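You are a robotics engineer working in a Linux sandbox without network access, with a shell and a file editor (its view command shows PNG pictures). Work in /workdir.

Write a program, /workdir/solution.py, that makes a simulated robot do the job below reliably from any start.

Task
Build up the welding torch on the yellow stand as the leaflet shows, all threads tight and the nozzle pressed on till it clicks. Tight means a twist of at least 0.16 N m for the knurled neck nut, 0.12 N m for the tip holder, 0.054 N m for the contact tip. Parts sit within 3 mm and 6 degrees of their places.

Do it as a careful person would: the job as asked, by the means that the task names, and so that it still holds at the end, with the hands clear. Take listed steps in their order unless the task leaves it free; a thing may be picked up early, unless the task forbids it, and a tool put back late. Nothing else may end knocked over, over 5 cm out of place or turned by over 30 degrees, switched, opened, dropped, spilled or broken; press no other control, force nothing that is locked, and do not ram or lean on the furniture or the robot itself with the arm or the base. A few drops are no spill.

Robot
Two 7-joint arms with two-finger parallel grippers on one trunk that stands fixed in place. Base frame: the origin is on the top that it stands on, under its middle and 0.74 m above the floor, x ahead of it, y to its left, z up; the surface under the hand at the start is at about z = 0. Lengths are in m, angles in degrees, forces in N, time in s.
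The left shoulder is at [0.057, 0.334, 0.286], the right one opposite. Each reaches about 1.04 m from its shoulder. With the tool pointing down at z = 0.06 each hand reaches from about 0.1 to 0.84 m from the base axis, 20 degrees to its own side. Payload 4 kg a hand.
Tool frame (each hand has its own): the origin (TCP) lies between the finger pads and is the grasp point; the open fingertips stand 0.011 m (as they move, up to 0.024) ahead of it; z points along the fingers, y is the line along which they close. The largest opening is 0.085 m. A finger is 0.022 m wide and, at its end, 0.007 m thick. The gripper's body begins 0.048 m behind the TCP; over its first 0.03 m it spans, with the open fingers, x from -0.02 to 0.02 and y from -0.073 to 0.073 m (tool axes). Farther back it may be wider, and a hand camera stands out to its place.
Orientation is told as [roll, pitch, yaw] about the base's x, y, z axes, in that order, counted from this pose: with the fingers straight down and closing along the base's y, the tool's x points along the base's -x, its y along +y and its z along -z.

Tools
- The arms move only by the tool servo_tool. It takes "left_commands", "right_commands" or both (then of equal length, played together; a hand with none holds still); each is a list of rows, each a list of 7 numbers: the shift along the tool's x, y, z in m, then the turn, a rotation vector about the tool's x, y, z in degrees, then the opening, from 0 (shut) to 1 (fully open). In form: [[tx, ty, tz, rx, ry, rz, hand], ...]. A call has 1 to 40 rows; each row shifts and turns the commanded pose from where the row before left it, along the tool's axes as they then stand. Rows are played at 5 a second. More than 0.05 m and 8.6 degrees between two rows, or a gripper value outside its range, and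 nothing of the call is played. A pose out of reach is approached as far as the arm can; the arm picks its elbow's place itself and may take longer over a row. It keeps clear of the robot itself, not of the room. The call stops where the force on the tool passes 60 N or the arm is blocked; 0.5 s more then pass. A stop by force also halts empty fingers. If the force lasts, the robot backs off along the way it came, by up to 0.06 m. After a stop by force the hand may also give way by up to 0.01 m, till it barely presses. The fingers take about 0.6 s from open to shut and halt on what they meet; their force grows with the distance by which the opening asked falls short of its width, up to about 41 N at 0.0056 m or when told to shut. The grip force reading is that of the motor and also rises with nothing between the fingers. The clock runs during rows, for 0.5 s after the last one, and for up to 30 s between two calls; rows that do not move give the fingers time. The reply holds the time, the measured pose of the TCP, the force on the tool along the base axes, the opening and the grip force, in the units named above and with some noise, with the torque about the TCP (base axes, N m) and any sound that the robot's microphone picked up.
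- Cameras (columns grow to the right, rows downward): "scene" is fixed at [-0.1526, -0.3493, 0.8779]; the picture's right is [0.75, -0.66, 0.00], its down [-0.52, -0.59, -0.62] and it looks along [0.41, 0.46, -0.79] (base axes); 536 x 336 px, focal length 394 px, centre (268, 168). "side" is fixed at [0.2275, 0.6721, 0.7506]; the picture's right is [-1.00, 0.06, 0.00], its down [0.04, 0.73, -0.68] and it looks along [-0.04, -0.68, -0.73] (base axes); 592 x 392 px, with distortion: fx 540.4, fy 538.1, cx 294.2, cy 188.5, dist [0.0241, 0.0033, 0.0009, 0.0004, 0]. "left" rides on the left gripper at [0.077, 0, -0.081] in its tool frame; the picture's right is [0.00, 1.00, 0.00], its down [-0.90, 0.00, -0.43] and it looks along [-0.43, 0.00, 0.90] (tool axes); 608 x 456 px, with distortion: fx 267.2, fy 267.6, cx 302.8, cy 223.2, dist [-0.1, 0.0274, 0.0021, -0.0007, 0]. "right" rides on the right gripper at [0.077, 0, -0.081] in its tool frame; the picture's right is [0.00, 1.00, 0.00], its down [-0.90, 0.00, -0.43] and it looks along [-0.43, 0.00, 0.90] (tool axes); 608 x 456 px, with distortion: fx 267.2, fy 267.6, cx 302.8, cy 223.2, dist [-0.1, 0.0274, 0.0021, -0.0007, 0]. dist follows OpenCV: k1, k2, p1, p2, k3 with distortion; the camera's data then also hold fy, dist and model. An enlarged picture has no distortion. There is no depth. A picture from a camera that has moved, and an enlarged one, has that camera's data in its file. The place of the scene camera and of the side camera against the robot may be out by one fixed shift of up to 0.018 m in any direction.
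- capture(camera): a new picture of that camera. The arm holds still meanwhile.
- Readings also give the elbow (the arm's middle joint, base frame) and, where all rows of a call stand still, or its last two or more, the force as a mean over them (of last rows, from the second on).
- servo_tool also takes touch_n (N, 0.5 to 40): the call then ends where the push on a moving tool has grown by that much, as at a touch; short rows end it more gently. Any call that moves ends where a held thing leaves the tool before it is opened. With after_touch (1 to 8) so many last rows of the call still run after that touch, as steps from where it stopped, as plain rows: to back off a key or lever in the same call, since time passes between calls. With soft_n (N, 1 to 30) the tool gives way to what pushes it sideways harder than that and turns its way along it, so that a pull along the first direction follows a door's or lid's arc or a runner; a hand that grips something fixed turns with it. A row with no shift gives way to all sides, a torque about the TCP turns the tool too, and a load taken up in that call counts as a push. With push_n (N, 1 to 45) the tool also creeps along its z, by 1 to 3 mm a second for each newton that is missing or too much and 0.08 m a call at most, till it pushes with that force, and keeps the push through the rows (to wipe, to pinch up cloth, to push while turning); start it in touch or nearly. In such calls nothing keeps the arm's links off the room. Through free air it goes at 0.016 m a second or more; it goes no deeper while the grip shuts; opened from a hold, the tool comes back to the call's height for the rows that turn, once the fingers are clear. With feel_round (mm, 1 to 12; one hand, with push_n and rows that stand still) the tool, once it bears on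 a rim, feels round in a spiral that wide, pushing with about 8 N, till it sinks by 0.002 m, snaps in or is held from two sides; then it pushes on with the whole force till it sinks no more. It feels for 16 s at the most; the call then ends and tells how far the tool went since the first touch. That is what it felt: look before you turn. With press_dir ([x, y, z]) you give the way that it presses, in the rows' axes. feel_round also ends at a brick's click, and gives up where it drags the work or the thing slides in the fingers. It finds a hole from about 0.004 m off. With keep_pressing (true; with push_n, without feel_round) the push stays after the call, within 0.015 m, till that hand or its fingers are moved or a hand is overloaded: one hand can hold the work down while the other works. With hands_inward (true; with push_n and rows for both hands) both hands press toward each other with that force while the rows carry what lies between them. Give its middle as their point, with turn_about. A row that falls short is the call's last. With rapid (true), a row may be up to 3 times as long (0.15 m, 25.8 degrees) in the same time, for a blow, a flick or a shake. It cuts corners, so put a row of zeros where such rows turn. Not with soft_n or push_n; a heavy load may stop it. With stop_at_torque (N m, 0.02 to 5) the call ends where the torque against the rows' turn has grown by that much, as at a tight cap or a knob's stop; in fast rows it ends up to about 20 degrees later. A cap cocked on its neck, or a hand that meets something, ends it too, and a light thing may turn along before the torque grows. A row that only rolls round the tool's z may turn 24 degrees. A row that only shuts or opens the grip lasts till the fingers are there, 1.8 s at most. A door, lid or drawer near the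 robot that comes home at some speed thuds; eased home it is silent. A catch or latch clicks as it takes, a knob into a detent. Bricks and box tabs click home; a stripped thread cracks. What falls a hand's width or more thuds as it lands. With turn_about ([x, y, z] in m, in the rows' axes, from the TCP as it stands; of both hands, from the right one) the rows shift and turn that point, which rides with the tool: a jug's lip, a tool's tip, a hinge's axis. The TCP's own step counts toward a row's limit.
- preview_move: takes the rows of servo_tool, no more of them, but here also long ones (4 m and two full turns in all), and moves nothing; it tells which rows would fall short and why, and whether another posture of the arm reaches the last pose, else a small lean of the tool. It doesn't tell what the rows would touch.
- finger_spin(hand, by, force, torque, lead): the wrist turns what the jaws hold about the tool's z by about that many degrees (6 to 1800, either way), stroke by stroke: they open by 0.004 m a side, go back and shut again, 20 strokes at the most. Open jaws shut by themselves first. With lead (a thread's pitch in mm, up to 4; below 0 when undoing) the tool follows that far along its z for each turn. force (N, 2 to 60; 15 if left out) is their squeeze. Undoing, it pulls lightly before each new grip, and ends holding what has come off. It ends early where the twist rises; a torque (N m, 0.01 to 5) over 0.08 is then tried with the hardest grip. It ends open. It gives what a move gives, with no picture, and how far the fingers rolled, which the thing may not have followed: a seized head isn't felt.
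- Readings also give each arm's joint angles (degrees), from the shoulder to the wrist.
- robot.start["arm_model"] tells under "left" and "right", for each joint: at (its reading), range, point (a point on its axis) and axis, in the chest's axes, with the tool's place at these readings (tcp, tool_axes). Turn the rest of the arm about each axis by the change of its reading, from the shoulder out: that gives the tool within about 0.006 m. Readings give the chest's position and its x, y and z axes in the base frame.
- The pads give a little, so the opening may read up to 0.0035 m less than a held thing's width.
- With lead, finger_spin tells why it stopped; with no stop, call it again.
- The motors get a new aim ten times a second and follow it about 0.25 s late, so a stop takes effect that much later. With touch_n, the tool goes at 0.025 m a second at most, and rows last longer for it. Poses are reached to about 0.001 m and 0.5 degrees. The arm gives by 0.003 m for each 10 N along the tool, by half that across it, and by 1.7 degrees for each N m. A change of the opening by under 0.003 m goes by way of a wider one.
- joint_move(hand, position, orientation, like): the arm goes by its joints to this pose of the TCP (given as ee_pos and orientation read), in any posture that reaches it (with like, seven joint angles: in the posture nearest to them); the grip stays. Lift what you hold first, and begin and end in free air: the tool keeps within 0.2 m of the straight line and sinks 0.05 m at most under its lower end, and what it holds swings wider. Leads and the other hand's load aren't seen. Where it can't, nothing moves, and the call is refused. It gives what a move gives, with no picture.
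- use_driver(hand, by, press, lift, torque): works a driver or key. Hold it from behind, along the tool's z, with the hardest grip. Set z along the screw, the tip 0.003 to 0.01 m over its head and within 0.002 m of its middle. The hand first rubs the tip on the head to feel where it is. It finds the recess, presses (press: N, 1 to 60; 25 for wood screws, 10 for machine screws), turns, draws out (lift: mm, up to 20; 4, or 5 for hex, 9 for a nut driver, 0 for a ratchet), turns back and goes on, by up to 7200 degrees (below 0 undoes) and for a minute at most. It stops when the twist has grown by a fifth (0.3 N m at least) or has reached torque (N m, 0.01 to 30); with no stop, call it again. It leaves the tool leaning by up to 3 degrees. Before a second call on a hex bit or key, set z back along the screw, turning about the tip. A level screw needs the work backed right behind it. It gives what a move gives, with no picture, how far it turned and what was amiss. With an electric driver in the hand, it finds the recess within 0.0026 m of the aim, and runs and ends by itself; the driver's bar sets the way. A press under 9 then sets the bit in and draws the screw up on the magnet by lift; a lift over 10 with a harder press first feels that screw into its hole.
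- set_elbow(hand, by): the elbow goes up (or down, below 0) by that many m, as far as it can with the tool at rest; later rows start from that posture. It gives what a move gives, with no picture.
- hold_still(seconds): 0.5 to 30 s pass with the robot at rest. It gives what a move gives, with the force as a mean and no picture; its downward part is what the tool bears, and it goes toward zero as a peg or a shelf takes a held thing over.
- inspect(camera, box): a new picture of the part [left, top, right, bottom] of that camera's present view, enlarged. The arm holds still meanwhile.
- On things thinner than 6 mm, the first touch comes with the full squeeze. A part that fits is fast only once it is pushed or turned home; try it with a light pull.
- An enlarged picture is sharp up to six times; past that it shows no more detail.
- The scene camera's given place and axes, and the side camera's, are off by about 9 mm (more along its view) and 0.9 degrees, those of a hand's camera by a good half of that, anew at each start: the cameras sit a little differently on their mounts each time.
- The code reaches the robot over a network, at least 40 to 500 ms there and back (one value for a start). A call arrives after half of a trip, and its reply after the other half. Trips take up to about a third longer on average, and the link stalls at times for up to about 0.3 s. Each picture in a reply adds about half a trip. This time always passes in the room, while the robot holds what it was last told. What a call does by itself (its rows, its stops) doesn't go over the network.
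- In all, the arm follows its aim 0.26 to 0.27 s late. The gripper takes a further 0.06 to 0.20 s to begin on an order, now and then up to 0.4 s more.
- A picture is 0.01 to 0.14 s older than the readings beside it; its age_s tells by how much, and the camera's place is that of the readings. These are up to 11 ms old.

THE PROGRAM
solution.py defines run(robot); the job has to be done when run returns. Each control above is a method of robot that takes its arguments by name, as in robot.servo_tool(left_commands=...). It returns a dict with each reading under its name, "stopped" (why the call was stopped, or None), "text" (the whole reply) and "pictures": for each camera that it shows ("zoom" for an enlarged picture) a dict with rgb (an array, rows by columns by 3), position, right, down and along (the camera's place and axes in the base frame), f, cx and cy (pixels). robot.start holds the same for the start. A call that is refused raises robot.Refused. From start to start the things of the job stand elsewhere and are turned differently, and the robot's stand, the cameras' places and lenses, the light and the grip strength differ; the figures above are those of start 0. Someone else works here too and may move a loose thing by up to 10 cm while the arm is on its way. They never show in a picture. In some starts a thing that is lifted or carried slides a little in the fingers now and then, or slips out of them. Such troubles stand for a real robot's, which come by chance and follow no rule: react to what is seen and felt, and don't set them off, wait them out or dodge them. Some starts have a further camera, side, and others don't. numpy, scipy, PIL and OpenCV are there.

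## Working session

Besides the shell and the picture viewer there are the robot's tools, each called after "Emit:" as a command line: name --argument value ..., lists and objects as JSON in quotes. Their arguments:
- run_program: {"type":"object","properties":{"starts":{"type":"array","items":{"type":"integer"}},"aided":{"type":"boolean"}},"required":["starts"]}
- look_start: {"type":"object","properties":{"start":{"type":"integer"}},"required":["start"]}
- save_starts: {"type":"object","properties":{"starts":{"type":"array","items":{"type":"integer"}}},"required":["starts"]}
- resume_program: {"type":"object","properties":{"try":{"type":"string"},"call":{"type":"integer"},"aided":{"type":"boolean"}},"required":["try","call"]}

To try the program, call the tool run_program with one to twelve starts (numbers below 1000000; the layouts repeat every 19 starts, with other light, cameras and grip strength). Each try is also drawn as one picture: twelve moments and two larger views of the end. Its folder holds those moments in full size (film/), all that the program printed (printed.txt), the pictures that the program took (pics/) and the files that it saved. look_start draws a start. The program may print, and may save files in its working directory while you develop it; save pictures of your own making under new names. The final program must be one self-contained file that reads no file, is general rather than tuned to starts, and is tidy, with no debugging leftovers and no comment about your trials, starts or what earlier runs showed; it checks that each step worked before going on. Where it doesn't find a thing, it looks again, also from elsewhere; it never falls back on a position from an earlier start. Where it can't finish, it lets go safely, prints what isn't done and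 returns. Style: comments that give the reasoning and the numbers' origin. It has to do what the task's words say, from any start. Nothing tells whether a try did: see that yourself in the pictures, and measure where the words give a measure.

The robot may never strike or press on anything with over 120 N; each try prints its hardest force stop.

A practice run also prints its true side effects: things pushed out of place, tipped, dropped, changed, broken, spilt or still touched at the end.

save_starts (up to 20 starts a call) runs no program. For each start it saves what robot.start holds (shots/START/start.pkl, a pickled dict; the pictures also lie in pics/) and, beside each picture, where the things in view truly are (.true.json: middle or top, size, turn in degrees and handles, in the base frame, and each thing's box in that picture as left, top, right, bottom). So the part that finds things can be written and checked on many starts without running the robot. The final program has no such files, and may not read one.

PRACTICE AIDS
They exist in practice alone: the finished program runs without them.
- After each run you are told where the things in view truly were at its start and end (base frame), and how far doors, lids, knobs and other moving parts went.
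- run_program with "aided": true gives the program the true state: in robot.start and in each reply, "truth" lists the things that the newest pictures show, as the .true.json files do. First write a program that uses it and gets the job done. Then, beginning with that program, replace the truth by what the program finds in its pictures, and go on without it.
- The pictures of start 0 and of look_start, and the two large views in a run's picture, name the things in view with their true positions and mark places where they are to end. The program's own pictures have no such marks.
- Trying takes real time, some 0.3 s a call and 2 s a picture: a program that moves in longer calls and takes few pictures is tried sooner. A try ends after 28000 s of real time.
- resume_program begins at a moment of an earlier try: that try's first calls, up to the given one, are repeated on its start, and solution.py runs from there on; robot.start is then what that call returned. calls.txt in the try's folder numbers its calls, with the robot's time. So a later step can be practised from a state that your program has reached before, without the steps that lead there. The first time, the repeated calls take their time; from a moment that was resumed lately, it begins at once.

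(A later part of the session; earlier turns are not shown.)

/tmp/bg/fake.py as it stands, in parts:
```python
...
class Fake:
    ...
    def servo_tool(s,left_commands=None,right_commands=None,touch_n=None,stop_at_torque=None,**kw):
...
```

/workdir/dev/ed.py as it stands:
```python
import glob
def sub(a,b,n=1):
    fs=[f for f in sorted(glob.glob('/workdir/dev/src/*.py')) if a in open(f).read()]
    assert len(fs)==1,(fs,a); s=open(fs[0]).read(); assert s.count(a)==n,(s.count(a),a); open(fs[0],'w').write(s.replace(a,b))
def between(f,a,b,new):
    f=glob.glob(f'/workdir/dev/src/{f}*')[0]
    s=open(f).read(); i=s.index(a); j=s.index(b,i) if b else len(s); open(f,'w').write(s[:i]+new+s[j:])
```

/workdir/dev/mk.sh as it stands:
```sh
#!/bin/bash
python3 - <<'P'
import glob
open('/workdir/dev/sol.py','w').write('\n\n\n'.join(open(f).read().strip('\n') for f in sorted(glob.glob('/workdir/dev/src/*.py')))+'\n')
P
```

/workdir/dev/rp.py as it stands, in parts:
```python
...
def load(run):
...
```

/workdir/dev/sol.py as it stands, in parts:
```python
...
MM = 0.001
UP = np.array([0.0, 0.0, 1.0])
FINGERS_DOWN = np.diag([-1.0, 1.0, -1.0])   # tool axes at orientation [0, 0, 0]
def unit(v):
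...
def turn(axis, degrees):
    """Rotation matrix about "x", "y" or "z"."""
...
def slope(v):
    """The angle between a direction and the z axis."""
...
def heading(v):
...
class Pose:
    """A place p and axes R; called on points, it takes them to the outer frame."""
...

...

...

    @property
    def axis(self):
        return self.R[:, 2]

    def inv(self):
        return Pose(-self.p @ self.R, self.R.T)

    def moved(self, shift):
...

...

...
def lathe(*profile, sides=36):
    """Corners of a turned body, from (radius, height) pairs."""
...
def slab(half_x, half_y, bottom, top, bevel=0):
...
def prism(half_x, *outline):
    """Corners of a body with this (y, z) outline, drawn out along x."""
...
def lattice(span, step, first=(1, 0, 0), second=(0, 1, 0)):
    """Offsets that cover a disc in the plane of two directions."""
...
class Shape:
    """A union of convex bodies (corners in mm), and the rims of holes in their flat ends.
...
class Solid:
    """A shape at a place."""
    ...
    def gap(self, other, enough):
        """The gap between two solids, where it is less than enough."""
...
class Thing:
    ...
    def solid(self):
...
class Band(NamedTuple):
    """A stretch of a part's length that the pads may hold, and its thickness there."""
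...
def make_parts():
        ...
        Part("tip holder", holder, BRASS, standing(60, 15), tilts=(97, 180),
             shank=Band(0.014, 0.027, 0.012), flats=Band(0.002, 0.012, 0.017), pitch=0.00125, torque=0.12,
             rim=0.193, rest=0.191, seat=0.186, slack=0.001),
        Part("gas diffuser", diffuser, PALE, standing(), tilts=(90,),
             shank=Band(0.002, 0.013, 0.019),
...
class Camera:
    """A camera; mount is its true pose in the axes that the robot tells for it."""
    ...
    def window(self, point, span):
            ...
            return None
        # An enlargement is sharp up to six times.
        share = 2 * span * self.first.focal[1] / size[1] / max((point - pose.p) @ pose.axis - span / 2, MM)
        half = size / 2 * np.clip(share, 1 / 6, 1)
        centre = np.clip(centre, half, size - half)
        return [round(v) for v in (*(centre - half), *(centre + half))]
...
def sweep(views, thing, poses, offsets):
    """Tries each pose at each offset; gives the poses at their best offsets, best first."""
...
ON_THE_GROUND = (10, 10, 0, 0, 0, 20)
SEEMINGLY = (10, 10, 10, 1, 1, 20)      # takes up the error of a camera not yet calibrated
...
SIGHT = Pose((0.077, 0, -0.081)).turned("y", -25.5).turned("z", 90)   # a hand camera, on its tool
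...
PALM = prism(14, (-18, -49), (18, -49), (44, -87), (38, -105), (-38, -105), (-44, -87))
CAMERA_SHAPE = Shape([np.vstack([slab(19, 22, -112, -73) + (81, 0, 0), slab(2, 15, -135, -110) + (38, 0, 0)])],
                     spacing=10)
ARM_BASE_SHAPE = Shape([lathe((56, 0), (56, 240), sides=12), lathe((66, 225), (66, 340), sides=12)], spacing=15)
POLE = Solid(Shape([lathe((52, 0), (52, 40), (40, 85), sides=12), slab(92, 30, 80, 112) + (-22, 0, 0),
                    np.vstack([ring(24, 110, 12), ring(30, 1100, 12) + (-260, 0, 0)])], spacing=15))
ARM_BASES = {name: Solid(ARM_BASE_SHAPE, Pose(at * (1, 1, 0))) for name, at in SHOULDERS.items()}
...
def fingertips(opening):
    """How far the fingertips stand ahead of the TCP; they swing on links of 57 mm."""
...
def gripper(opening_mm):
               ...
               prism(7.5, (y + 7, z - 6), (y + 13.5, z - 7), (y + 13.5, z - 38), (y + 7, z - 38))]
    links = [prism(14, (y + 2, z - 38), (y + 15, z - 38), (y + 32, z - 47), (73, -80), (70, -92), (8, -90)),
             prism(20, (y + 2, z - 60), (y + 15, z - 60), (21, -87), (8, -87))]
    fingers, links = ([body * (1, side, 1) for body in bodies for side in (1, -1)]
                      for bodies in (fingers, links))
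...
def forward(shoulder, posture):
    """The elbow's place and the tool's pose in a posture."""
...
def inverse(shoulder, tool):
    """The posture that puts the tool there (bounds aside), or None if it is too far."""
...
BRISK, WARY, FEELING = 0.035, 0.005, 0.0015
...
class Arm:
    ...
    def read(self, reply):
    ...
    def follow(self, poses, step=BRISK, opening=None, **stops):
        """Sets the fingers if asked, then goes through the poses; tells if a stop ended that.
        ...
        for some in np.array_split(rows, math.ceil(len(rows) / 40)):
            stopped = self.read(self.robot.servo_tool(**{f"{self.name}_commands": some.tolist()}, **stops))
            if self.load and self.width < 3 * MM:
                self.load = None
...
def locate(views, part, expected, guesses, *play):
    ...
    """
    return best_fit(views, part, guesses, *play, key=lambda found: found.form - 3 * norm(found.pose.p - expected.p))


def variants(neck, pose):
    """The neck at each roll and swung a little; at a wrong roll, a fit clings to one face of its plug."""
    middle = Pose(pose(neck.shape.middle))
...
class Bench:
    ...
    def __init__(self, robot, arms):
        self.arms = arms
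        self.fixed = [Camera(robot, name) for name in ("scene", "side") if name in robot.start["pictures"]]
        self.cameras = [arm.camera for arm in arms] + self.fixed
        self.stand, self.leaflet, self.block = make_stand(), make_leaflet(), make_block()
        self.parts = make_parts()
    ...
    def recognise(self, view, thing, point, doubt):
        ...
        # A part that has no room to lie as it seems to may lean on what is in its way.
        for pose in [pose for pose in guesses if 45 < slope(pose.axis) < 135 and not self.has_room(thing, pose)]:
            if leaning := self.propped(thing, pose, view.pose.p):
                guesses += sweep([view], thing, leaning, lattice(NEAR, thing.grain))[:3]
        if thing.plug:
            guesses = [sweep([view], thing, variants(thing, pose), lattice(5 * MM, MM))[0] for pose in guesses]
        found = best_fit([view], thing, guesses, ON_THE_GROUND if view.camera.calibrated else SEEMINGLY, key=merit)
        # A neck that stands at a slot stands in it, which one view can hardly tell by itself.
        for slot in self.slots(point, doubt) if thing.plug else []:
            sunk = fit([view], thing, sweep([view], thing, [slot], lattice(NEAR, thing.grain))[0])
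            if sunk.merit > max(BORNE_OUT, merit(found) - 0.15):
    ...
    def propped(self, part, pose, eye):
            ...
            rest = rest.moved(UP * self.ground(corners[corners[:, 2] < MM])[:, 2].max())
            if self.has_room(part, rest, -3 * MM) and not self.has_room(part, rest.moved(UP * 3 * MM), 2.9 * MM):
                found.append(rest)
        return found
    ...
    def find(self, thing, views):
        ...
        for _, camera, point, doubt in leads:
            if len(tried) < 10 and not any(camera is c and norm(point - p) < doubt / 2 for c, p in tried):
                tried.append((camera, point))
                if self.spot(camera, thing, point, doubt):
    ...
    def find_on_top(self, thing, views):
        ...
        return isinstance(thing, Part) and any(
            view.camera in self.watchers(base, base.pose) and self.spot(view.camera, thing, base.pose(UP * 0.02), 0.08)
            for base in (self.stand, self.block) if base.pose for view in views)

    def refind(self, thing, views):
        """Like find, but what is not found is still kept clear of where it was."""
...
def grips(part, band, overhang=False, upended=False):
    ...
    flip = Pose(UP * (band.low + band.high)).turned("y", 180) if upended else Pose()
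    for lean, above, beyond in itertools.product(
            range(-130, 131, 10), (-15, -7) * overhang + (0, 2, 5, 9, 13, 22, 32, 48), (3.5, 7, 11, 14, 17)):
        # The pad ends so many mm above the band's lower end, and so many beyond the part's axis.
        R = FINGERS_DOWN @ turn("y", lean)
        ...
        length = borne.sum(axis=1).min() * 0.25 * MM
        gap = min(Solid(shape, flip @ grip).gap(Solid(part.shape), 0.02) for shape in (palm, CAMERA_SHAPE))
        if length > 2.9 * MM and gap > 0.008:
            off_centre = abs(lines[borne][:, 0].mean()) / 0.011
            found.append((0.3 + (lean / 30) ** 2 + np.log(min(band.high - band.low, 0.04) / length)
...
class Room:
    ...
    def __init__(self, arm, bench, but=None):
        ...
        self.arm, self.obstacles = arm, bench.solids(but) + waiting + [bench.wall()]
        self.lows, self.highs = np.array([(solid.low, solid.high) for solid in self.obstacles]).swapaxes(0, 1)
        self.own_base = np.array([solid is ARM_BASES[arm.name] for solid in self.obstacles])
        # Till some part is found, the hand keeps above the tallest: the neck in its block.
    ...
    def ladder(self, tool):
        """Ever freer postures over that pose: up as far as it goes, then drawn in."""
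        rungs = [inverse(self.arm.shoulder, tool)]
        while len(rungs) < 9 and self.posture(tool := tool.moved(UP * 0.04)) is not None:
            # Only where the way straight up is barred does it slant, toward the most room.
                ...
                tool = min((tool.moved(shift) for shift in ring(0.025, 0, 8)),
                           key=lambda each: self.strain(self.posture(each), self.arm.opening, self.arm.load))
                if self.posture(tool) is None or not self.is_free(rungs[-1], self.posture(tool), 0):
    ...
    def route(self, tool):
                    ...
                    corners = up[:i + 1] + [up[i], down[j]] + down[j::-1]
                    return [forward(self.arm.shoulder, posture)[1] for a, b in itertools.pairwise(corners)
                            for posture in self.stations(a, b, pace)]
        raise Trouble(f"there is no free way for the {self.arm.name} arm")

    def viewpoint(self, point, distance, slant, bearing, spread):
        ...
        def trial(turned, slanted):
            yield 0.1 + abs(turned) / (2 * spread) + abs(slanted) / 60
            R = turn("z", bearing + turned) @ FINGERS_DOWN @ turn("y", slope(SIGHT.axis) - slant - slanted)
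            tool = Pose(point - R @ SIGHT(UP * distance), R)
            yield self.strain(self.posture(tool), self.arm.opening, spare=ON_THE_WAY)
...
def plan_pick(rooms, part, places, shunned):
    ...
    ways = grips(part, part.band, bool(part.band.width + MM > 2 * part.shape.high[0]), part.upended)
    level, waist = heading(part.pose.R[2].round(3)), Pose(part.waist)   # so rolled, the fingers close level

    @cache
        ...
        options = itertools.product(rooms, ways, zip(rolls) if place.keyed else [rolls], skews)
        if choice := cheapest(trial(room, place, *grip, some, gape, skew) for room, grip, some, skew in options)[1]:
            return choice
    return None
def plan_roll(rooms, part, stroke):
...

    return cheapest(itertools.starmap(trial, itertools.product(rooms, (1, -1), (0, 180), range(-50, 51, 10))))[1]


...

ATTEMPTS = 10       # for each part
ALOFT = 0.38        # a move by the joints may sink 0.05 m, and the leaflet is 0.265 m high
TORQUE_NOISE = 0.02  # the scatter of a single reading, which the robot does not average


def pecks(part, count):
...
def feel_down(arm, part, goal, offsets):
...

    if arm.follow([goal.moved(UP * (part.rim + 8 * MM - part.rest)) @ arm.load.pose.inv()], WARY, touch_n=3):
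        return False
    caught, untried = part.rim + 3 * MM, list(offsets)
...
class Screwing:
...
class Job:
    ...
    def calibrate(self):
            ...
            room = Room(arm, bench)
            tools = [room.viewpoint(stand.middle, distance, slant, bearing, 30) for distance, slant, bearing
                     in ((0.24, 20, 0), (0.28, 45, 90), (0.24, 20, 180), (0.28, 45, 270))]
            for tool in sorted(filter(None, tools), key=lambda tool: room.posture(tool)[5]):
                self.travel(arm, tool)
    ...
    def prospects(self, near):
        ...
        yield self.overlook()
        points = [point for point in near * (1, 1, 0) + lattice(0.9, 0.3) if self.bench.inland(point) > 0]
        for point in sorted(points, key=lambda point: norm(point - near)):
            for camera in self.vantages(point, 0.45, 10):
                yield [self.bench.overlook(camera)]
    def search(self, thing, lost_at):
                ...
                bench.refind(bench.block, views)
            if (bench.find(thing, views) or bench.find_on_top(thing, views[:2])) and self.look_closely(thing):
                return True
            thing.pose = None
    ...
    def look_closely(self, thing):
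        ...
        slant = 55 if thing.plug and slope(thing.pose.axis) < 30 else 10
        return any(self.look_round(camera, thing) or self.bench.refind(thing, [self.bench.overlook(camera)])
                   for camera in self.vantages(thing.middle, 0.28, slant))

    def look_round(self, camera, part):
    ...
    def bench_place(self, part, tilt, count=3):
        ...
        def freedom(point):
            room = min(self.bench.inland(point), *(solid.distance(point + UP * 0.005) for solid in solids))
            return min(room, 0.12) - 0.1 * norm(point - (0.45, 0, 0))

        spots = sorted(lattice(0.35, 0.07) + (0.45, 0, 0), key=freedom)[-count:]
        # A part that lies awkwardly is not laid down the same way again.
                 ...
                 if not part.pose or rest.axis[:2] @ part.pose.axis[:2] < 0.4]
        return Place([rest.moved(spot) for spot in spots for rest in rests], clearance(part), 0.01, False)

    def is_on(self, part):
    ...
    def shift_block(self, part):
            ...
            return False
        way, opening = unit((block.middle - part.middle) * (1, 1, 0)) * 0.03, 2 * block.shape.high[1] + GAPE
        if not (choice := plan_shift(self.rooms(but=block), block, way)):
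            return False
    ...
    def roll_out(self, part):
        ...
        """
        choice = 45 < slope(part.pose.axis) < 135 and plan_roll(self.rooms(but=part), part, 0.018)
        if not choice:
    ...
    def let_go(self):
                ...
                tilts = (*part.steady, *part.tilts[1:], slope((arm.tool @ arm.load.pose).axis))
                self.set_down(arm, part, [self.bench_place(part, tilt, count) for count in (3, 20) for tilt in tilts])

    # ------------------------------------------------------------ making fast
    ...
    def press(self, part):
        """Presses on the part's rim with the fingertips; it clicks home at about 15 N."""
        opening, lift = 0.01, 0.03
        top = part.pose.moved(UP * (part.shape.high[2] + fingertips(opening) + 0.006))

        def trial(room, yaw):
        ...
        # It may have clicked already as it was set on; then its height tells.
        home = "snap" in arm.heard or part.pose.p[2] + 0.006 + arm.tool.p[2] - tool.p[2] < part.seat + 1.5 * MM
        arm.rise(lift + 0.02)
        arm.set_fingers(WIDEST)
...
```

```bash
cd /workdir/dev; export OMP_NUM_THREADS=1 OPENBLAS_NUM_THREADS=1; python3 - <<'E'
from ed import *
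sub('''             shank=Band(0.014, 0.027, 0.012), flats=Band(0.002, 0.012, 0.017), pitch=0.00125, torque=0.12,
             rim=0.193, rest=0.191, seat=0.186, slack=0.001),''','''             shank=Band(0.014, 0.027, 0.012), flats=Band(0.002, 0.012, 0.017),
             pitch=0.00125, torque=0.12,
             rim=0.193, rest=0.191, seat=0.186, slack=0.001),''')
sub('''        # An enlargement is sharp up to six times.
        share = 2 * span * self.first.focal[1] / size[1] / max((point - pose.p) @ pose.axis - span / 2, MM)
        half = size / 2 * np.clip(share, 1 / 6, 1)
''','''        depth = max((point - pose.p) @ pose.axis - span / 2, MM)
        share = 2 * span * self.first.focal[1] / size[1] / depth
        half = size / 2 * np.clip(share, 1 / 6, 1)   # an enlargement is sharp up to six times
''')
sub('''CAMERA_SHAPE = Shape([np.vstack([slab(19, 22, -112, -73) + (81, 0, 0), slab(2, 15, -135, -110) + (38, 0, 0)])],
                     spacing=10)
ARM_BASE_SHAPE = Shape([lathe((56, 0), (56, 240), sides=12), lathe((66, 225), (66, 340), sides=12)], spacing=15)
''','''CAMERA_SHAPE = Shape([np.vstack([slab(19, 22, -112, -73) + (81, 0, 0),
                                 slab(2, 15, -135, -110) + (38, 0, 0)])], spacing=10)
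ARM_BASE_SHAPE = Shape([lathe((56, 0), (56, 240), sides=12), lathe((66, 225), (66, 340), sides=12)],
                       spacing=15)
''')
sub('''    links = [prism(14, (y + 2, z - 38), (y + 15, z - 38), (y + 32, z - 47), (73, -80), (70, -92), (8, -90)),
''','''    links = [prism(14, (y + 2, z - 38), (y + 15, z - 38), (y + 32, z - 47),
                   (73, -80), (70, -92), (8, -90)),
''')
sub('''            stopped = self.read(self.robot.servo_tool(**{f"{self.name}_commands": some.tolist()}, **stops))
''','''            commands = {f"{self.name}_commands": some.tolist()}
            stopped = self.read(self.robot.servo_tool(**commands, **stops))
''')
sub('''    return best_fit(views, part, guesses, *play, key=lambda found: found.form - 3 * norm(found.pose.p - expected.p))
''','''    return best_fit(views, part, guesses, *play,
                    key=lambda found: found.form - 3 * norm(found.pose.p - expected.p))
''')
sub('''    """The neck at each roll and swung a little; at a wrong roll, a fit clings to one face of its plug."""''',
    '''    """The neck at each roll and swung a little; at a wrong roll, a fit clings to one flat."""''')
sub('''        self.fixed = [Camera(robot, name) for name in ("scene", "side") if name in robot.start["pictures"]]
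''','''        self.fixed = [Camera(robot, name) for name in ("scene", "side")
                      if name in robot.start["pictures"]]
''')
sub('''        for pose in [pose for pose in guesses if 45 < slope(pose.axis) < 135 and not self.has_room(thing, pose)]:
''','''        for pose in [pose for pose in guesses if pose.is_lying and not self.has_room(thing, pose)]:
''')
sub("choice = 45 < slope(part.pose.axis) < 135 and plan_roll(","choice = part.pose.is_lying and plan_roll(")
sub('''    def inv(self):
''','''    @property
    def is_lying(self):
        return 45 < slope(self.axis) < 135

    def inv(self):
''')
sub('''            guesses = [sweep([view], thing, variants(thing, pose), lattice(5 * MM, MM))[0] for pose in guesses]
        found = best_fit([view], thing, guesses, ON_THE_GROUND if view.camera.calibrated else SEEMINGLY, key=merit)
''','''            guesses = [sweep([view], thing, variants(thing, pose), lattice(5 * MM, MM))[0]
                       for pose in guesses]
        play = ON_THE_GROUND if view.camera.calibrated else SEEMINGLY
        found = best_fit([view], thing, guesses, play, key=merit)
''')
sub('''            if self.has_room(part, rest, -3 * MM) and not self.has_room(part, rest.moved(UP * 3 * MM), 2.9 * MM):
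''','''            leans = not self.has_room(part, rest.moved(UP * 3 * MM), 2.9 * MM)
            if leans and self.has_room(part, rest, -3 * MM):
''')
sub('''            if len(tried) < 10 and not any(camera is c and norm(point - p) < doubt / 2 for c, p in tried):
''','''            again = any(camera is other and norm(point - spot) < doubt / 2 for other, spot in tried)
            if len(tried) < 10 and not again:
''')
sub('''            view.camera in self.watchers(base, base.pose) and self.spot(view.camera, thing, base.pose(UP * 0.02), 0.08)
            for base in (self.stand, self.block) if base.pose for view in views)
''','''            self.spot(view.camera, thing, base.pose(UP * 0.02), 0.08)
            for base in (self.stand, self.block) if base.pose
            for view in views if view.camera in self.watchers(base, base.pose))
''')
sub('''    for lean, above, beyond in itertools.product(
            range(-130, 131, 10), (-15, -7) * overhang + (0, 2, 5, 9, 13, 22, 32, 48), (3.5, 7, 11, 14, 17)):
''','''    levels = (-15, -7) * overhang + (0, 2, 5, 9, 13, 22, 32, 48)
    for lean, above, beyond in itertools.product(range(-130, 131, 10), levels, (3.5, 7, 11, 14, 17)):
''')
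sub('''        gap = min(Solid(shape, flip @ grip).gap(Solid(part.shape), 0.02) for shape in (palm, CAMERA_SHAPE))
''','''        gap = min(Solid(shape, flip @ grip).gap(Solid(part.shape), 0.02)
                  for shape in (palm, CAMERA_SHAPE))
''')
sub('''        self.lows, self.highs = np.array([(solid.low, solid.high) for solid in self.obstacles]).swapaxes(0, 1)
''','''        self.lows = np.array([solid.low for solid in self.obstacles])
        self.highs = np.array([solid.high for solid in self.obstacles])
''')
sub('''        rungs = [inverse(self.arm.shoulder, tool)]
''','''        arm, rungs = self.arm, [inverse(self.arm.shoulder, tool)]
''')
sub("key=lambda each: self.strain(self.posture(each), self.arm.opening, self.arm.load))","key=lambda each: self.strain(self.posture(each), arm.opening, arm.load))")
sub('''                    return [forward(self.arm.shoulder, posture)[1] for a, b in itertools.pairwise(corners)
                            for posture in self.stations(a, b, pace)]
''','''                    legs = [self.stations(a, b, pace) for a, b in itertools.pairwise(corners)]
                    return [forward(self.arm.shoulder, posture)[1] for posture in np.vstack(legs)]
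''')
sub('''            R = turn("z", bearing + turned) @ FINGERS_DOWN @ turn("y", slope(SIGHT.axis) - slant - slanted)
''','''            lean = slope(SIGHT.axis) - slant - slanted
            R = turn("z", bearing + turned) @ FINGERS_DOWN @ turn("y", lean)
''')
sub('''    level, waist = heading(part.pose.R[2].round(3)), Pose(part.waist)   # so rolled, the fingers close level
''','''    level = heading(part.pose.R[2].round(3))   # so rolled, the fingers close level
    waist = Pose(part.waist)
''')
sub('''        if choice := cheapest(trial(room, place, *grip, some, gape, skew) for room, grip, some, skew in options)[1]:
''','''        trials = (trial(room, place, *grip, some, gape, skew) for room, grip, some, skew in options)
        if choice := cheapest(trials)[1]:
''')
sub('''    return cheapest(itertools.starmap(trial, itertools.product(rooms, (1, -1), (0, 180), range(-50, 51, 10))))[1]
''','''    options = itertools.product(rooms, (1, -1), (0, 180), range(-50, 51, 10))
    return cheapest(itertools.starmap(trial, options))[1]
''')
sub('''    if arm.follow([goal.moved(UP * (part.rim + 8 * MM - part.rest)) @ arm.load.pose.inv()], WARY, touch_n=3):
''','''    over_rim = goal.moved(UP * (part.rim + 8 * MM - part.rest))
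    if arm.follow([over_rim @ arm.load.pose.inv()], WARY, touch_n=3):
''')
sub('''            tools = [room.viewpoint(stand.middle, distance, slant, bearing, 30) for distance, slant, bearing
                     in ((0.24, 20, 0), (0.28, 45, 90), (0.24, 20, 180), (0.28, 45, 270))]
''','''            aspects = (0.24, 20, 0), (0.28, 45, 90), (0.24, 20, 180), (0.28, 45, 270)
            tools = [room.viewpoint(stand.middle, distance, slant, bearing, 30)
                     for distance, slant, bearing in aspects]
''')
sub('''        points = [point for point in near * (1, 1, 0) + lattice(0.9, 0.3) if self.bench.inland(point) > 0]
''','''        points = [point for point in near * (1, 1, 0) + lattice(0.9, 0.3)
                  if self.bench.inland(point) > 0]
''')
sub('''            if (bench.find(thing, views) or bench.find_on_top(thing, views[:2])) and self.look_closely(thing):
''','''            sighted = bench.find(thing, views) or bench.find_on_top(thing, views[:2])
            if sighted and self.look_closely(thing):
''')
sub('''        return any(self.look_round(camera, thing) or self.bench.refind(thing, [self.bench.overlook(camera)])
''','''        return any(self.look_round(camera, thing)
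                   or self.bench.refind(thing, [self.bench.overlook(camera)])
''')
sub('''            room = min(self.bench.inland(point), *(solid.distance(point + UP * 0.005) for solid in solids))
            return min(room, 0.12) - 0.1 * norm(point - (0.45, 0, 0))
''','''            room = min(solid.distance(point + UP * 0.005) for solid in solids)
            return min(room, self.bench.inland(point), 0.12) - 0.1 * norm(point - IN_EASY_REACH)
''')
sub("lattice(0.35, 0.07) + (0.45, 0, 0)","IN_EASY_REACH + lattice(0.35, 0.07)")
sub('''ATTEMPTS = 10       # for each part
ALOFT = 0.38        # a move by the joints may sink 0.05 m, and the leaflet is 0.265 m high
TORQUE_NOISE = 0.02  # the scatter of a single reading, which the robot does not average
''','''ATTEMPTS = 10           # for each part
ALOFT = 0.38            # a move by the joints may sink 0.05 m, and the leaflet is 0.265 m high
TORQUE_NOISE = 0.02     # the scatter of a single reading, which the robot does not average
IN_EASY_REACH = np.array([0.45, 0, 0])   # midway in the reach of both hands
''')
sub('''        return Place([rest.moved(spot) for spot in spots for rest in rests], clearance(part), 0.01, False)
''','''        poses = [rest.moved(spot) for spot in spots for rest in rests]
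        return Place(poses, clearance(part), slack=0.01, keyed=False)
''')
sub('''        way, opening = unit((block.middle - part.middle) * (1, 1, 0)) * 0.03, 2 * block.shape.high[1] + GAPE
''','''        way = unit((block.middle - part.middle) * (1, 1, 0)) * 0.03
        opening = 2 * block.shape.high[1] + GAPE
''')
sub('''                self.set_down(arm, part, [self.bench_place(part, tilt, count) for count in (3, 20) for tilt in tilts])
''','''                places = (self.bench_place(part, tilt, count) for count in (3, 20) for tilt in tilts)
                self.set_down(arm, part, places)
''')
sub('''        home = "snap" in arm.heard or part.pose.p[2] + 0.006 + arm.tool.p[2] - tool.p[2] < part.seat + 1.5 * MM
''','''        height = part.pose.p[2] + gap + arm.tool.p[2] - tool.p[2]
        home = "snap" in arm.heard or height < part.seat + 1.5 * MM
''')
sub('''        opening, lift = 0.01, 0.03
        top = part.pose.moved(UP * (part.shape.high[2] + fingertips(opening) + 0.006))
''','''        opening, gap, lift = 0.01, 0.006, 0.03
        top = part.pose.moved(UP * (part.shape.high[2] + fingertips(opening) + gap))
''')
E
./mk.sh; awk 'length>105' sol.py; wc -l sol.py; (python3 -W ignore fake.py 0 3 9 > /tmp/a.txt 2>&1 &  python3 -W ignore fake.py 8 12 18 > /tmp/b.txt 2>&1; wait); cat /tmp/a.txt /tmp/b.txt | cut -c1-400; ./mkdev.sh
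```

```text
2147 sol.py
## 0 [neck l 10 z80 6s] [nut l 30 z27 5s] <l -20 arc 285 3s> [insulator r 0 z30 1s] [holder l 0 z41 1s] <r -10 arc 300 0s> [diffuser r 0 z28 0s] [tip l -20 z45 2s] <r 0 arc 285 0s> [nozzle r 10 z30 5s] 
   The torch is built up. lssrllllrrrr2222222222222222222 sim 832 calls 232 pics 74 cpu 28
## 3 [neck r -10 z80 5s] [nut r -30 z27 4s] <r -30 arc 165 3s> [insulator r 0 z30 1s] [holder r 0 z39 1s] <l 0 arc 240 1s> [diffuser r -10 z30 1s] [tip r -10 z34 1s] <r 0 arc 285 0s> [nozzle r 0 z30 7s] 
   The torch is built up. lsrlslllrrrr11111111121111111111 sim 803 calls 237 pics 55 cpu 28
## 9 [neck r 30 z81 4s] [nut r -30 z27 8s] <r -20 arc 300 3s> [insulator r 0 z30 1s] [holder r 0 z41 0s] <r 0 arc 240 1s> [diffuser r 10 z28 1s] [tip NONE 18s] [tip NONE 18s] [tip NONE 17s] 
   The contact tip: no hand can get at it. [tip NONE 18s] [tip NONE 18s] 
   The contact tip: no hand can get at it. [tip NONE 18s] [tip NONE 18s] 
   The contact tip: no hand can get at it. 
   Giving up: the contact tip will not go on. Not done: contact tip, gas nozzle lssrllllrrrr22222222222222 sim 542 calls 164 pics 68 cpu 146
## 8 [neck r 20 z81 2s] [nut r 40 z27 3s] <r -20 arc 300 3s> [insulator r -10 z30 1s] [holder r 0 z39 1s] <r 0 arc 240 1s> [diffuser r 0 z28 1s] [tip r 0 z33 1s] <r 0 arc 285 0s> [nozzle r 10 z30 12s] 
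   The torch is built up. lssrrrrr222222222222222222 sim 684 calls 207 pics 67 cpu 26
## 12 [neck r -20 z81 4s] [nut r -30 z27 3s] <l -20 arc 210 4s> [insulator l 0 z30 0s] [holder l 0 z41 0s] <r 0 arc 240 1s> [diffuser r 0 z28 0s] [tip l -10 z34 1s] <r 0 arc 285 0s> [nozzle r 0 z30 6s] 
   The torch is built up. lssrllllrrrr222222222222222222 sim 819 calls 238 pics 69 cpu 24
## 18 [neck r 30 z81 2s] [nut r 30 z27 5s] <r -20 arc 300 4s> [insulator l 0 z30 0s] [holder r -10 z40 2s] <r 0 arc 240 1s> [diffuser l 0 z28 1s] [tip r 40 z34 0s] <r 0 arc 285 0s> [nozzle r 10 z30 6s] 
   The torch is built up. lssrllllrrrr222222222222222222 sim 793 calls 231 pics 69 cpu 28
```

Emit:
run_program --starts '[113,114,115,116,118,119,120,121,122,123,124,126]' --aided true

```text
start 113: the program ran to its end; ended at 913 s after 335 calls; force stops 0; side effects: none; picture: runs/033_start113/film.png
truly, at the start (base frame, m): torch neck middle [0.885, -0.194, 0.065], turned 6.0 degrees; insulator middle [0.308, -0.204, 0.007], turned -165.0 degrees; gas diffuser middle [0.105, -0.097, 0.007], turned 23.0 degrees; knurled neck nut middle [0.67, -0.009, 0.01], turned 75.0 degrees; tip holder middle [0.63, -0.085, 0.014], turned -78.0 degrees; contact tip middle [0.918, -0.027, 0.016], turned 124.0 degrees; gas nozzle middle [0.339, -0.111, 0.034], turned -90.0 degrees; leaflet middle [0.65, 0.163, 0.133], turned 9.0 degrees
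truly, at the end (base frame, m): torch neck middle [0.54, -0.11, 0.138], turned -2.0 degrees; insulator middle [0.54, -0.109, 0.179], turned 74.0 degrees; gas diffuser middle [0.54, -0.11, 0.205], turned 94.0 degrees; knurled neck nut middle [0.54, -0.11, 0.098], turned 28.0 degrees; tip holder middle [0.54, -0.11, 0.2], turned -18.0 degrees; contact tip middle [0.54, -0.11, 0.224], turned 63.0 degrees; gas nozzle middle [0.541, -0.11, 0.208], turned 77.0 degrees
The knurled neck nut has borne a twist of 0.21 N m.
The tip holder has borne a twist of 0.18 N m.
The contact tip has borne a twist of 0.09 N m.
The torch is built up.
real 1327 cpu 73 sim 912.4 calls 336

start 114: the program ran to its end; ended at 1026 s after 395 calls; force stops 0; side effects: none; picture: runs/033_start114/film.png
truly, at the start (base frame, m): torch neck middle [0.256, -0.318, 0.065], turned -115.0 degrees; insulator middle [0.236, 0.143, 0.007], turned -139.0 degrees; gas diffuser middle [0.259, 0.243, 0.007], turned 4.0 degrees; knurled neck nut middle [0.28, -0.098, 0.01], turned 39.0 degrees; tip holder middle [0.207, -0.145, 0.014], turned -62.0 degrees; contact tip middle [0.191, -0.076, 0.026], turned 65.0 degrees; gas nozzle middle [0.206, 0.286, 0.034], turned -100.0 degrees; leaflet middle [0.537, 0.029, 0.133], turned -108.0 degrees; nylon block middle [0.269, -0.291, 0.012], turned -115.0 degrees
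truly, at the end (base frame, m): torch neck middle [0.19, -0.04, 0.138], turned -90.0 degrees; insulator middle [0.19, -0.04, 0.179], turned 116.0 degrees; gas diffuser middle [0.259, 0.243, 0.007], turned 4.0 degrees; knurled neck nut middle [0.19, -0.04, 0.098], turned 48.0 degrees; tip holder middle [0.064, 0.006, 0.014], turned -24.0 degrees; contact tip middle [0.191, -0.076, 0.026], turned 65.0 degrees; gas nozzle middle [0.206, 0.286, 0.034], turned -100.0 degrees
The knurled neck nut has borne a twist of 0.25 N m.
The tip holder: it slipped out of the fingers.
The tip holder: it slipped out of the fingers.
Giving up: the tip holder is nowhere to be seen. Not done: tip holder, gas diffuser, contact tip, gas nozzle
real 1400 cpu 166 sim 1026.3 calls 396

start 115: the program ran to its end; ended at 930 s after 338 calls; force stops 0; side effects: none; picture: runs/033_start115/film.png
truly, at the start (base frame, m): torch neck middle [0.268, -0.299, 0.065], turned -56.0 degrees; insulator middle [0.351, 0.323, 0.007], turned 93.0 degrees; gas diffuser middle [0.099, -0.149, 0.007], turned -76.0 degrees; knurled neck nut middle [0.279, 0.191, 0.01], turned 56.0 degrees; tip holder middle [0.423, -0.36, 0.014], turned -38.0 degrees; contact tip middle [0.18, -0.51, 0.016], turned -113.0 degrees; gas nozzle middle [0.246, -0.015, 0.034], turned -68.0 degrees; leaflet middle [0.523, 0.02, 0.133], turned -71.0 degrees; nylon block middle [0.251, -0.274, 0.012], turned -56.0 degrees
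truly, at the end (base frame, m): torch neck middle [0.24, -0.09, 0.138], turned -92.0 degrees; insulator middle [0.24, -0.09, 0.179], turned -17.0 degrees; gas diffuser middle [0.24, -0.09, 0.205], turned -77.0 degrees; knurled neck nut middle [0.24, -0.09, 0.098], turned -173.0 degrees; tip holder middle [0.24, -0.09, 0.2], turned 23.0 degrees; contact tip middle [0.24, -0.09, 0.224], turned 18.0 degrees; gas nozzle middle [0.24, -0.09, 0.208], turned -117.0 degrees
The knurled neck nut has borne a twist of 0.22 N m.
The tip holder has borne a twist of 0.16 N m.
The contact tip has borne a twist of 0.10 N m.
The torch is built up.
real 1384 cpu 86 sim 929.6 calls 339

start 116: the program ran to its end; ended at 906 s after 370 calls; force stops 0; side effects: none; picture: runs/033_start116/film.png
truly, at the start (base frame, m): torch neck middle [0.689, -0.104, 0.065], turned 7.0 degrees; insulator middle [0.282, -0.137, 0.007], turned -116.0 degrees; gas diffuser middle [0.224, -0.041, 0.007], turned 152.0 degrees; knurled neck nut middle [0.202, -0.266, 0.01], turned -85.0 degrees; tip holder middle [0.612, 0.046, 0.014], turned 160.0 degrees; contact tip middle [0.445, -0.145, 0.026], turned -161.0 degrees; gas nozzle middle [0.287, -0.074, 0.034], turned -143.0 degrees; leaflet middle [0.506, 0.246, 0.133], turned -11.0 degrees; nylon block middle [0.659, -0.108, 0.012], turned 7.0 degrees
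truly, at the end (base frame, m): torch neck middle [0.44, -0.11, 0.138], turned -2.0 degrees; insulator middle [0.44, -0.11, 0.179], turned -45.0 degrees; gas diffuser middle [0.44, -0.11, 0.205], turned 136.0 degrees; knurled neck nut middle [0.44, -0.11, 0.098], turned -45.0 degrees; tip holder middle [0.44, -0.11, 0.2], turned -96.0 degrees; contact tip middle [0.44, -0.11, 0.224], turned -148.0 degrees; gas nozzle middle [0.441, -0.11, 0.208], turned -75.0 degrees; leaflet middle [0.506, 0.246, 0.133], turned -11.0 degrees
The knurled neck nut has borne a twist of 0.21 N m.
The tip holder: it slipped out of the fingers.
The tip holder has borne a twist of 0.18 N m.
The contact tip has borne a twist of 0.08 N m.
The torch is built up.
real 1366 cpu 93 sim 906.0 calls 371

start 118: the program ran to its end; ended at 915 s after 333 calls; force stops 0; side effects: none; picture: runs/033_start118/film.png
truly, at the start (base frame, m): torch neck middle [0.247, -0.458, 0.065], turned -75.0 degrees; insulator middle [0.165, 0.314, 0.007], turned -51.0 degrees; gas diffuser middle [0.145, -0.214, 0.007], turned 69.0 degrees; knurled neck nut middle [0.079, -0.145, 0.01], turned 103.0 degrees; tip holder middle [0.267, -0.318, 0.014], turned 162.0 degrees; contact tip middle [0.319, -0.131, 0.016], turned 171.0 degrees; gas nozzle middle [0.218, -0.062, 0.034], turned 146.0 degrees; leaflet middle [0.463, -0.206, 0.133], turned -87.0 degrees; nylon block middle [0.239, -0.429, 0.012], turned -75.0 degrees
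truly, at the end (base frame, m): torch neck middle [0.24, -0.14, 0.138], turned -92.0 degrees; insulator middle [0.24, -0.14, 0.179], turned 105.0 degrees; gas diffuser middle [0.24, -0.14, 0.205], turned 23.0 degrees; knurled neck nut middle [0.24, -0.14, 0.098], turned 6.0 degrees; tip holder middle [0.24, -0.14, 0.2], turned 131.0 degrees; contact tip middle [0.24, -0.14, 0.224], turned 58.0 degrees; gas nozzle middle [0.24, -0.14, 0.208], turned -6.0 degrees
The knurled neck nut has borne a twist of 0.20 N m.
The tip holder has borne a twist of 0.16 N m.
The contact tip has borne a twist of 0.09 N m.
The torch is built up.
real 1334 cpu 82 sim 914.9 calls 334

start 119: the program ran to its end; ended at 1051 s after 444 calls; force stops 0; side effects: none; picture: runs/033_start119/film.png
truly, at the start (base frame, m): torch neck middle [0.703, -0.017, 0.065], turned 10.0 degrees; insulator middle [0.103, -0.19, 0.007], turned -106.0 degrees; gas diffuser middle [0.335, -0.239, 0.007], turned 18.0 degrees; knurled neck nut middle [0.257, -0.147, 0.01], turned -156.0 degrees; tip holder middle [0.672, -0.186, 0.014], turned -135.0 degrees; contact tip middle [0.736, -0.191, 0.016], turned -109.0 degrees; gas nozzle middle [0.432, -0.014, 0.034], turned -65.0 degrees; leaflet middle [0.496, 0.222, 0.133], turned -1.0 degrees; nylon block middle [0.674, -0.022, 0.012], turned 10.0 degrees
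truly, at the end (base frame, m): torch neck middle [0.44, -0.11, 0.138], turned -2.0 degrees; insulator middle [0.44, -0.11, 0.179], turned -66.0 degrees; gas diffuser middle [0.44, -0.11, 0.205], turned -130.0 degrees; knurled neck nut middle [0.44, -0.11, 0.098], turned -93.0 degrees; tip holder middle [0.44, -0.11, 0.2], turned 23.0 degrees; contact tip middle [0.44, -0.11, 0.224], turned 24.0 degrees; gas nozzle middle [0.44, -0.11, 0.209], turned -70.0 degrees; leaflet middle [0.496, 0.222, 0.133], turned -1.0 degrees
The knurled neck nut has borne a twist of 0.22 N m.
The tip holder: it slipped out of the fingers.
The tip holder has borne a twist of 0.18 N m.
The contact tip has borne a twist of 0.07 N m.
The gas nozzle: it did not click.
The torch is built up.
real 1604 cpu 99 sim 1051.2 calls 445

start 120: the program ran to its end; ended at 871 s after 330 calls; force stops 0; side effects: none; picture: runs/033_start120/film.png
truly, at the start (base frame, m): torch neck middle [0.229, -0.475, 0.065], turned -97.0 degrees; insulator middle [0.323, 0.284, 0.007], turned 74.0 degrees; gas diffuser middle [0.205, -0.265, 0.007], turned 13.0 degrees; knurled neck nut middle [0.367, -0.223, 0.01], turned 35.0 degrees; tip holder middle [0.309, -0.228, 0.014], turned 22.0 degrees; contact tip middle [0.343, -0.276, 0.016], turned -50.0 degrees; gas nozzle middle [0.104, 0.239, 0.034], turned 82.0 degrees; leaflet middle [0.592, -0.109, 0.133], turned -69.0 degrees; nylon block middle [0.233, -0.445, 0.012], turned -97.0 degrees
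truly, at the end (base frame, m): torch neck middle [0.24, -0.14, 0.138], turned -92.0 degrees; insulator middle [0.24, -0.14, 0.179], turned -5.0 degrees; gas diffuser middle [0.24, -0.14, 0.205], turned 14.0 degrees; knurled neck nut middle [0.24, -0.14, 0.098], turned 118.0 degrees; tip holder middle [0.24, -0.14, 0.2], turned 56.0 degrees; contact tip middle [0.24, -0.14, 0.224], turned -51.0 degrees; gas nozzle middle [0.24, -0.14, 0.208], turned 78.0 degrees
The knurled neck nut has borne a twist of 0.21 N m.
The tip holder has borne a twist of 0.19 N m.
The contact tip has borne a twist of 0.09 N m.
The torch is built up.
real 1295 cpu 70 sim 870.6 calls 331

start 121: the program ran to its end; ended at 1048 s after 370 calls; force stops 0; side effects: none; picture: runs/033_start121/film.png
truly, at the start (base frame, m): torch neck middle [0.312, -0.41, 0.065], turned -111.0 degrees; insulator middle [0.119, 0.111, 0.007], turned 124.0 degrees; gas diffuser middle [0.332, 0.087, 0.007], turned -103.0 degrees; knurled neck nut middle [0.166, 0.044, 0.01], turned 57.0 degrees; tip holder middle [0.137, -0.016, 0.014], turned -49.0 degrees; contact tip middle [0.247, -0.233, 0.016], turned -126.0 degrees; gas nozzle middle [0.262, 0.123, 0.034], turned -17.0 degrees; nylon block middle [0.323, -0.382, 0.012], turned -111.0 degrees; leaflet middle [0.548, -0.058, 0.133], turned -109.0 degrees
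truly, at the end (base frame, m): torch neck middle [0.24, -0.14, 0.138], turned -92.0 degrees; insulator middle [0.24, -0.141, 0.179], turned -104.0 degrees; gas diffuser middle [0.24, -0.14, 0.205], turned 4.0 degrees; knurled neck nut middle [0.24, -0.14, 0.098], turned 45.0 degrees; tip holder middle [0.24, -0.14, 0.2], turned -105.0 degrees; contact tip middle [0.24, -0.14, 0.224], turned 177.0 degrees; gas nozzle middle [0.24, -0.14, 0.208], turned 57.0 degrees
The knurled neck nut: it has slid too far in the fingers.
The knurled neck nut has borne a twist of 0.28 N m.
The tip holder has borne a twist of 0.18 N m.
The contact tip has borne a twist of 0.09 N m.
The torch is built up.
real 1583 cpu 83 sim 1048.2 calls 371

start 122: the program ran to its end; ended at 1039 s after 447 calls; force stops 0; side effects: none; picture: runs/033_start122/film.png
truly, at the start (base frame, m): torch neck middle [0.833, -0.206, 0.065], turned -36.0 degrees; insulator middle [0.222, -0.121, 0.007], turned 156.0 degrees; gas diffuser middle [0.387, -0.068, 0.007], turned 127.0 degrees; knurled neck nut middle [0.689, -0.151, 0.01], turned -157.0 degrees; tip holder middle [0.565, 0.003, 0.014], turned -130.0 degrees; contact tip middle [0.608, -0.004, 0.016], turned -96.0 degrees; gas nozzle middle [0.294, -0.056, 0.034], turned -132.0 degrees; leaflet middle [0.579, 0.178, 0.133], turned 1.0 degrees
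truly, at the end (base frame, m): torch neck middle [0.54, -0.11, 0.138], turned -2.0 degrees; insulator middle [0.54, -0.11, 0.179], turned -125.0 degrees; gas diffuser middle [0.54, -0.11, 0.205], turned 123.0 degrees; knurled neck nut middle [0.54, -0.11, 0.098], turned -162.0 degrees; tip holder middle [0.54, -0.11, 0.2], turned -169.0 degrees; contact tip middle [0.54, -0.11, 0.224], turned -91.0 degrees; gas nozzle middle [0.54, -0.109, 0.208], turned 150.0 degrees
The knurled neck nut has borne a twist of 0.20 N m.
The tip holder has borne a twist of 0.17 N m.
The contact tip has borne a twist of 0.07 N m.
The gas nozzle: it slipped out of the fingers.
The torch is built up.
real 1650 cpu 153 sim 1038.7 calls 448

start 123: the program ran to its end; ended at 1023 s after 379 calls; force stops 0; side effects: none; picture: runs/033_start123/film.png
truly, at the start (base frame, m): torch neck middle [0.835, -0.113, 0.065], turned -1.0 degrees; insulator middle [0.342, -0.008, 0.007], turned 158.0 degrees; gas diffuser middle [0.386, -0.313, 0.007], turned 79.0 degrees; knurled neck nut middle [0.297, -0.099, 0.01], turned -63.0 degrees; tip holder middle [0.605, -0.192, 0.014], turned 106.0 degrees; contact tip middle [0.852, -0.067, 0.005], turned 32.0 degrees; gas nozzle middle [0.208, -0.03, 0.034], turned 176.0 degrees; leaflet middle [0.451, 0.198, 0.133], turned -7.0 degrees; nylon block middle [0.805, -0.112, 0.012], turned -1.0 degrees
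truly, at the end (base frame, m): torch neck middle [0.54, -0.11, 0.138], turned -2.0 degrees; insulator middle [0.54, -0.11, 0.179], turned 142.0 degrees; gas diffuser middle [0.54, -0.11, 0.205], turned 133.0 degrees; knurled neck nut middle [0.54, -0.11, 0.098], turned -115.0 degrees; tip holder middle [0.54, -0.11, 0.2], turned 86.0 degrees; contact tip middle [0.54, -0.11, 0.224], turned -87.0 degrees; gas nozzle middle [0.54, -0.11, 0.208], turned 157.0 degrees; leaflet middle [0.451, 0.198, 0.133], turned -7.0 degrees
The knurled neck nut has borne a twist of 0.21 N m.
The tip holder: the fingers closed to 0 mm, which is not its width.
The tip holder has borne a twist of 0.18 N m.
The contact tip has borne a twist of 0.07 N m.
The torch is built up.
real 1493 cpu 121 sim 1022.8 calls 380

start 124: the program ran to its end; ended at 930 s after 354 calls; force stops 0; side effects: none; picture: runs/033_start124/film.png
truly, at the start (base frame, m): torch neck middle [0.713, -0.175, 0.065], turned -9.0 degrees; insulator middle [0.052, -0.091, 0.007], turned -121.0 degrees; gas diffuser middle [0.537, -0.067, 0.007], turned 106.0 degrees; knurled neck nut middle [0.154, -0.213, 0.01], turned 23.0 degrees; tip holder middle [0.757, -0.251, 0.014], turned -90.0 degrees; contact tip middle [0.512, -0.051, 0.005], turned -127.0 degrees; gas nozzle middle [0.247, -0.094, 0.034], turned 162.0 degrees; leaflet middle [0.422, 0.238, 0.133], turned -17.0 degrees
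truly, at the end (base frame, m): torch neck middle [0.44, -0.11, 0.138], turned 0.0 degrees; insulator middle [0.44, -0.11, 0.179], turned -47.0 degrees; gas diffuser middle [0.441, -0.11, 0.205], turned 87.0 degrees; knurled neck nut middle [0.44, -0.11, 0.098], turned -29.0 degrees; tip holder middle [0.44, -0.11, 0.2], turned 176.0 degrees; contact tip middle [0.44, -0.11, 0.224], turned 164.0 degrees; gas nozzle middle [0.44, -0.11, 0.208], turned 39.0 degrees; leaflet middle [0.422, 0.238, 0.133], turned -17.0 degrees
The knurled neck nut has borne a twist of 0.20 N m.
The tip holder has borne a twist of 0.18 N m.
The contact tip has borne a twist of 0.09 N m.
The torch is built up.
real 1359 cpu 78 sim 929.9 calls 355

start 126: the program ran to its end; ended at 973 s after 358 calls; force stops 0; side effects: none; picture: runs/033_start126/film.png
truly, at the start (base frame, m): torch neck middle [0.213, -0.487, 0.065], turned -115.0 degrees; insulator middle [0.342, 0.026, 0.007], turned -74.0 degrees; gas diffuser middle [0.098, 0.145, 0.007], turned 27.0 degrees; knurled neck nut middle [0.185, 0.257, 0.01], turned -110.0 degrees; tip holder middle [0.244, -0.325, 0.014], turned -70.0 degrees; contact tip middle [0.167, -0.3, 0.016], turned 40.0 degrees; gas nozzle middle [0.216, 0.119, 0.034], turned 8.0 degrees; leaflet middle [0.482, -0.247, 0.133], turned -79.0 degrees; nylon block middle [0.226, -0.46, 0.012], turned -115.0 degrees
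truly, at the end (base frame, m): torch neck middle [0.24, -0.14, 0.138], turned -92.0 degrees; insulator middle [0.24, -0.14, 0.179], turned 133.0 degrees; gas diffuser middle [0.24, -0.14, 0.205], turned 108.0 degrees; knurled neck nut middle [0.24, -0.14, 0.098], turned -85.0 degrees; tip holder middle [0.24, -0.14, 0.2], turned -48.0 degrees; contact tip middle [0.24, -0.14, 0.224], turned 8.0 degrees; gas nozzle middle [0.24, -0.139, 0.208], turned 137.0 degrees
The knurled neck nut has borne a twist of 0.20 N m.
The tip holder has borne a twist of 0.18 N m.
The contact tip has borne a twist of 0.10 N m.
The torch is built up.
real 1449 cpu 76 sim 972.8 calls 359
```

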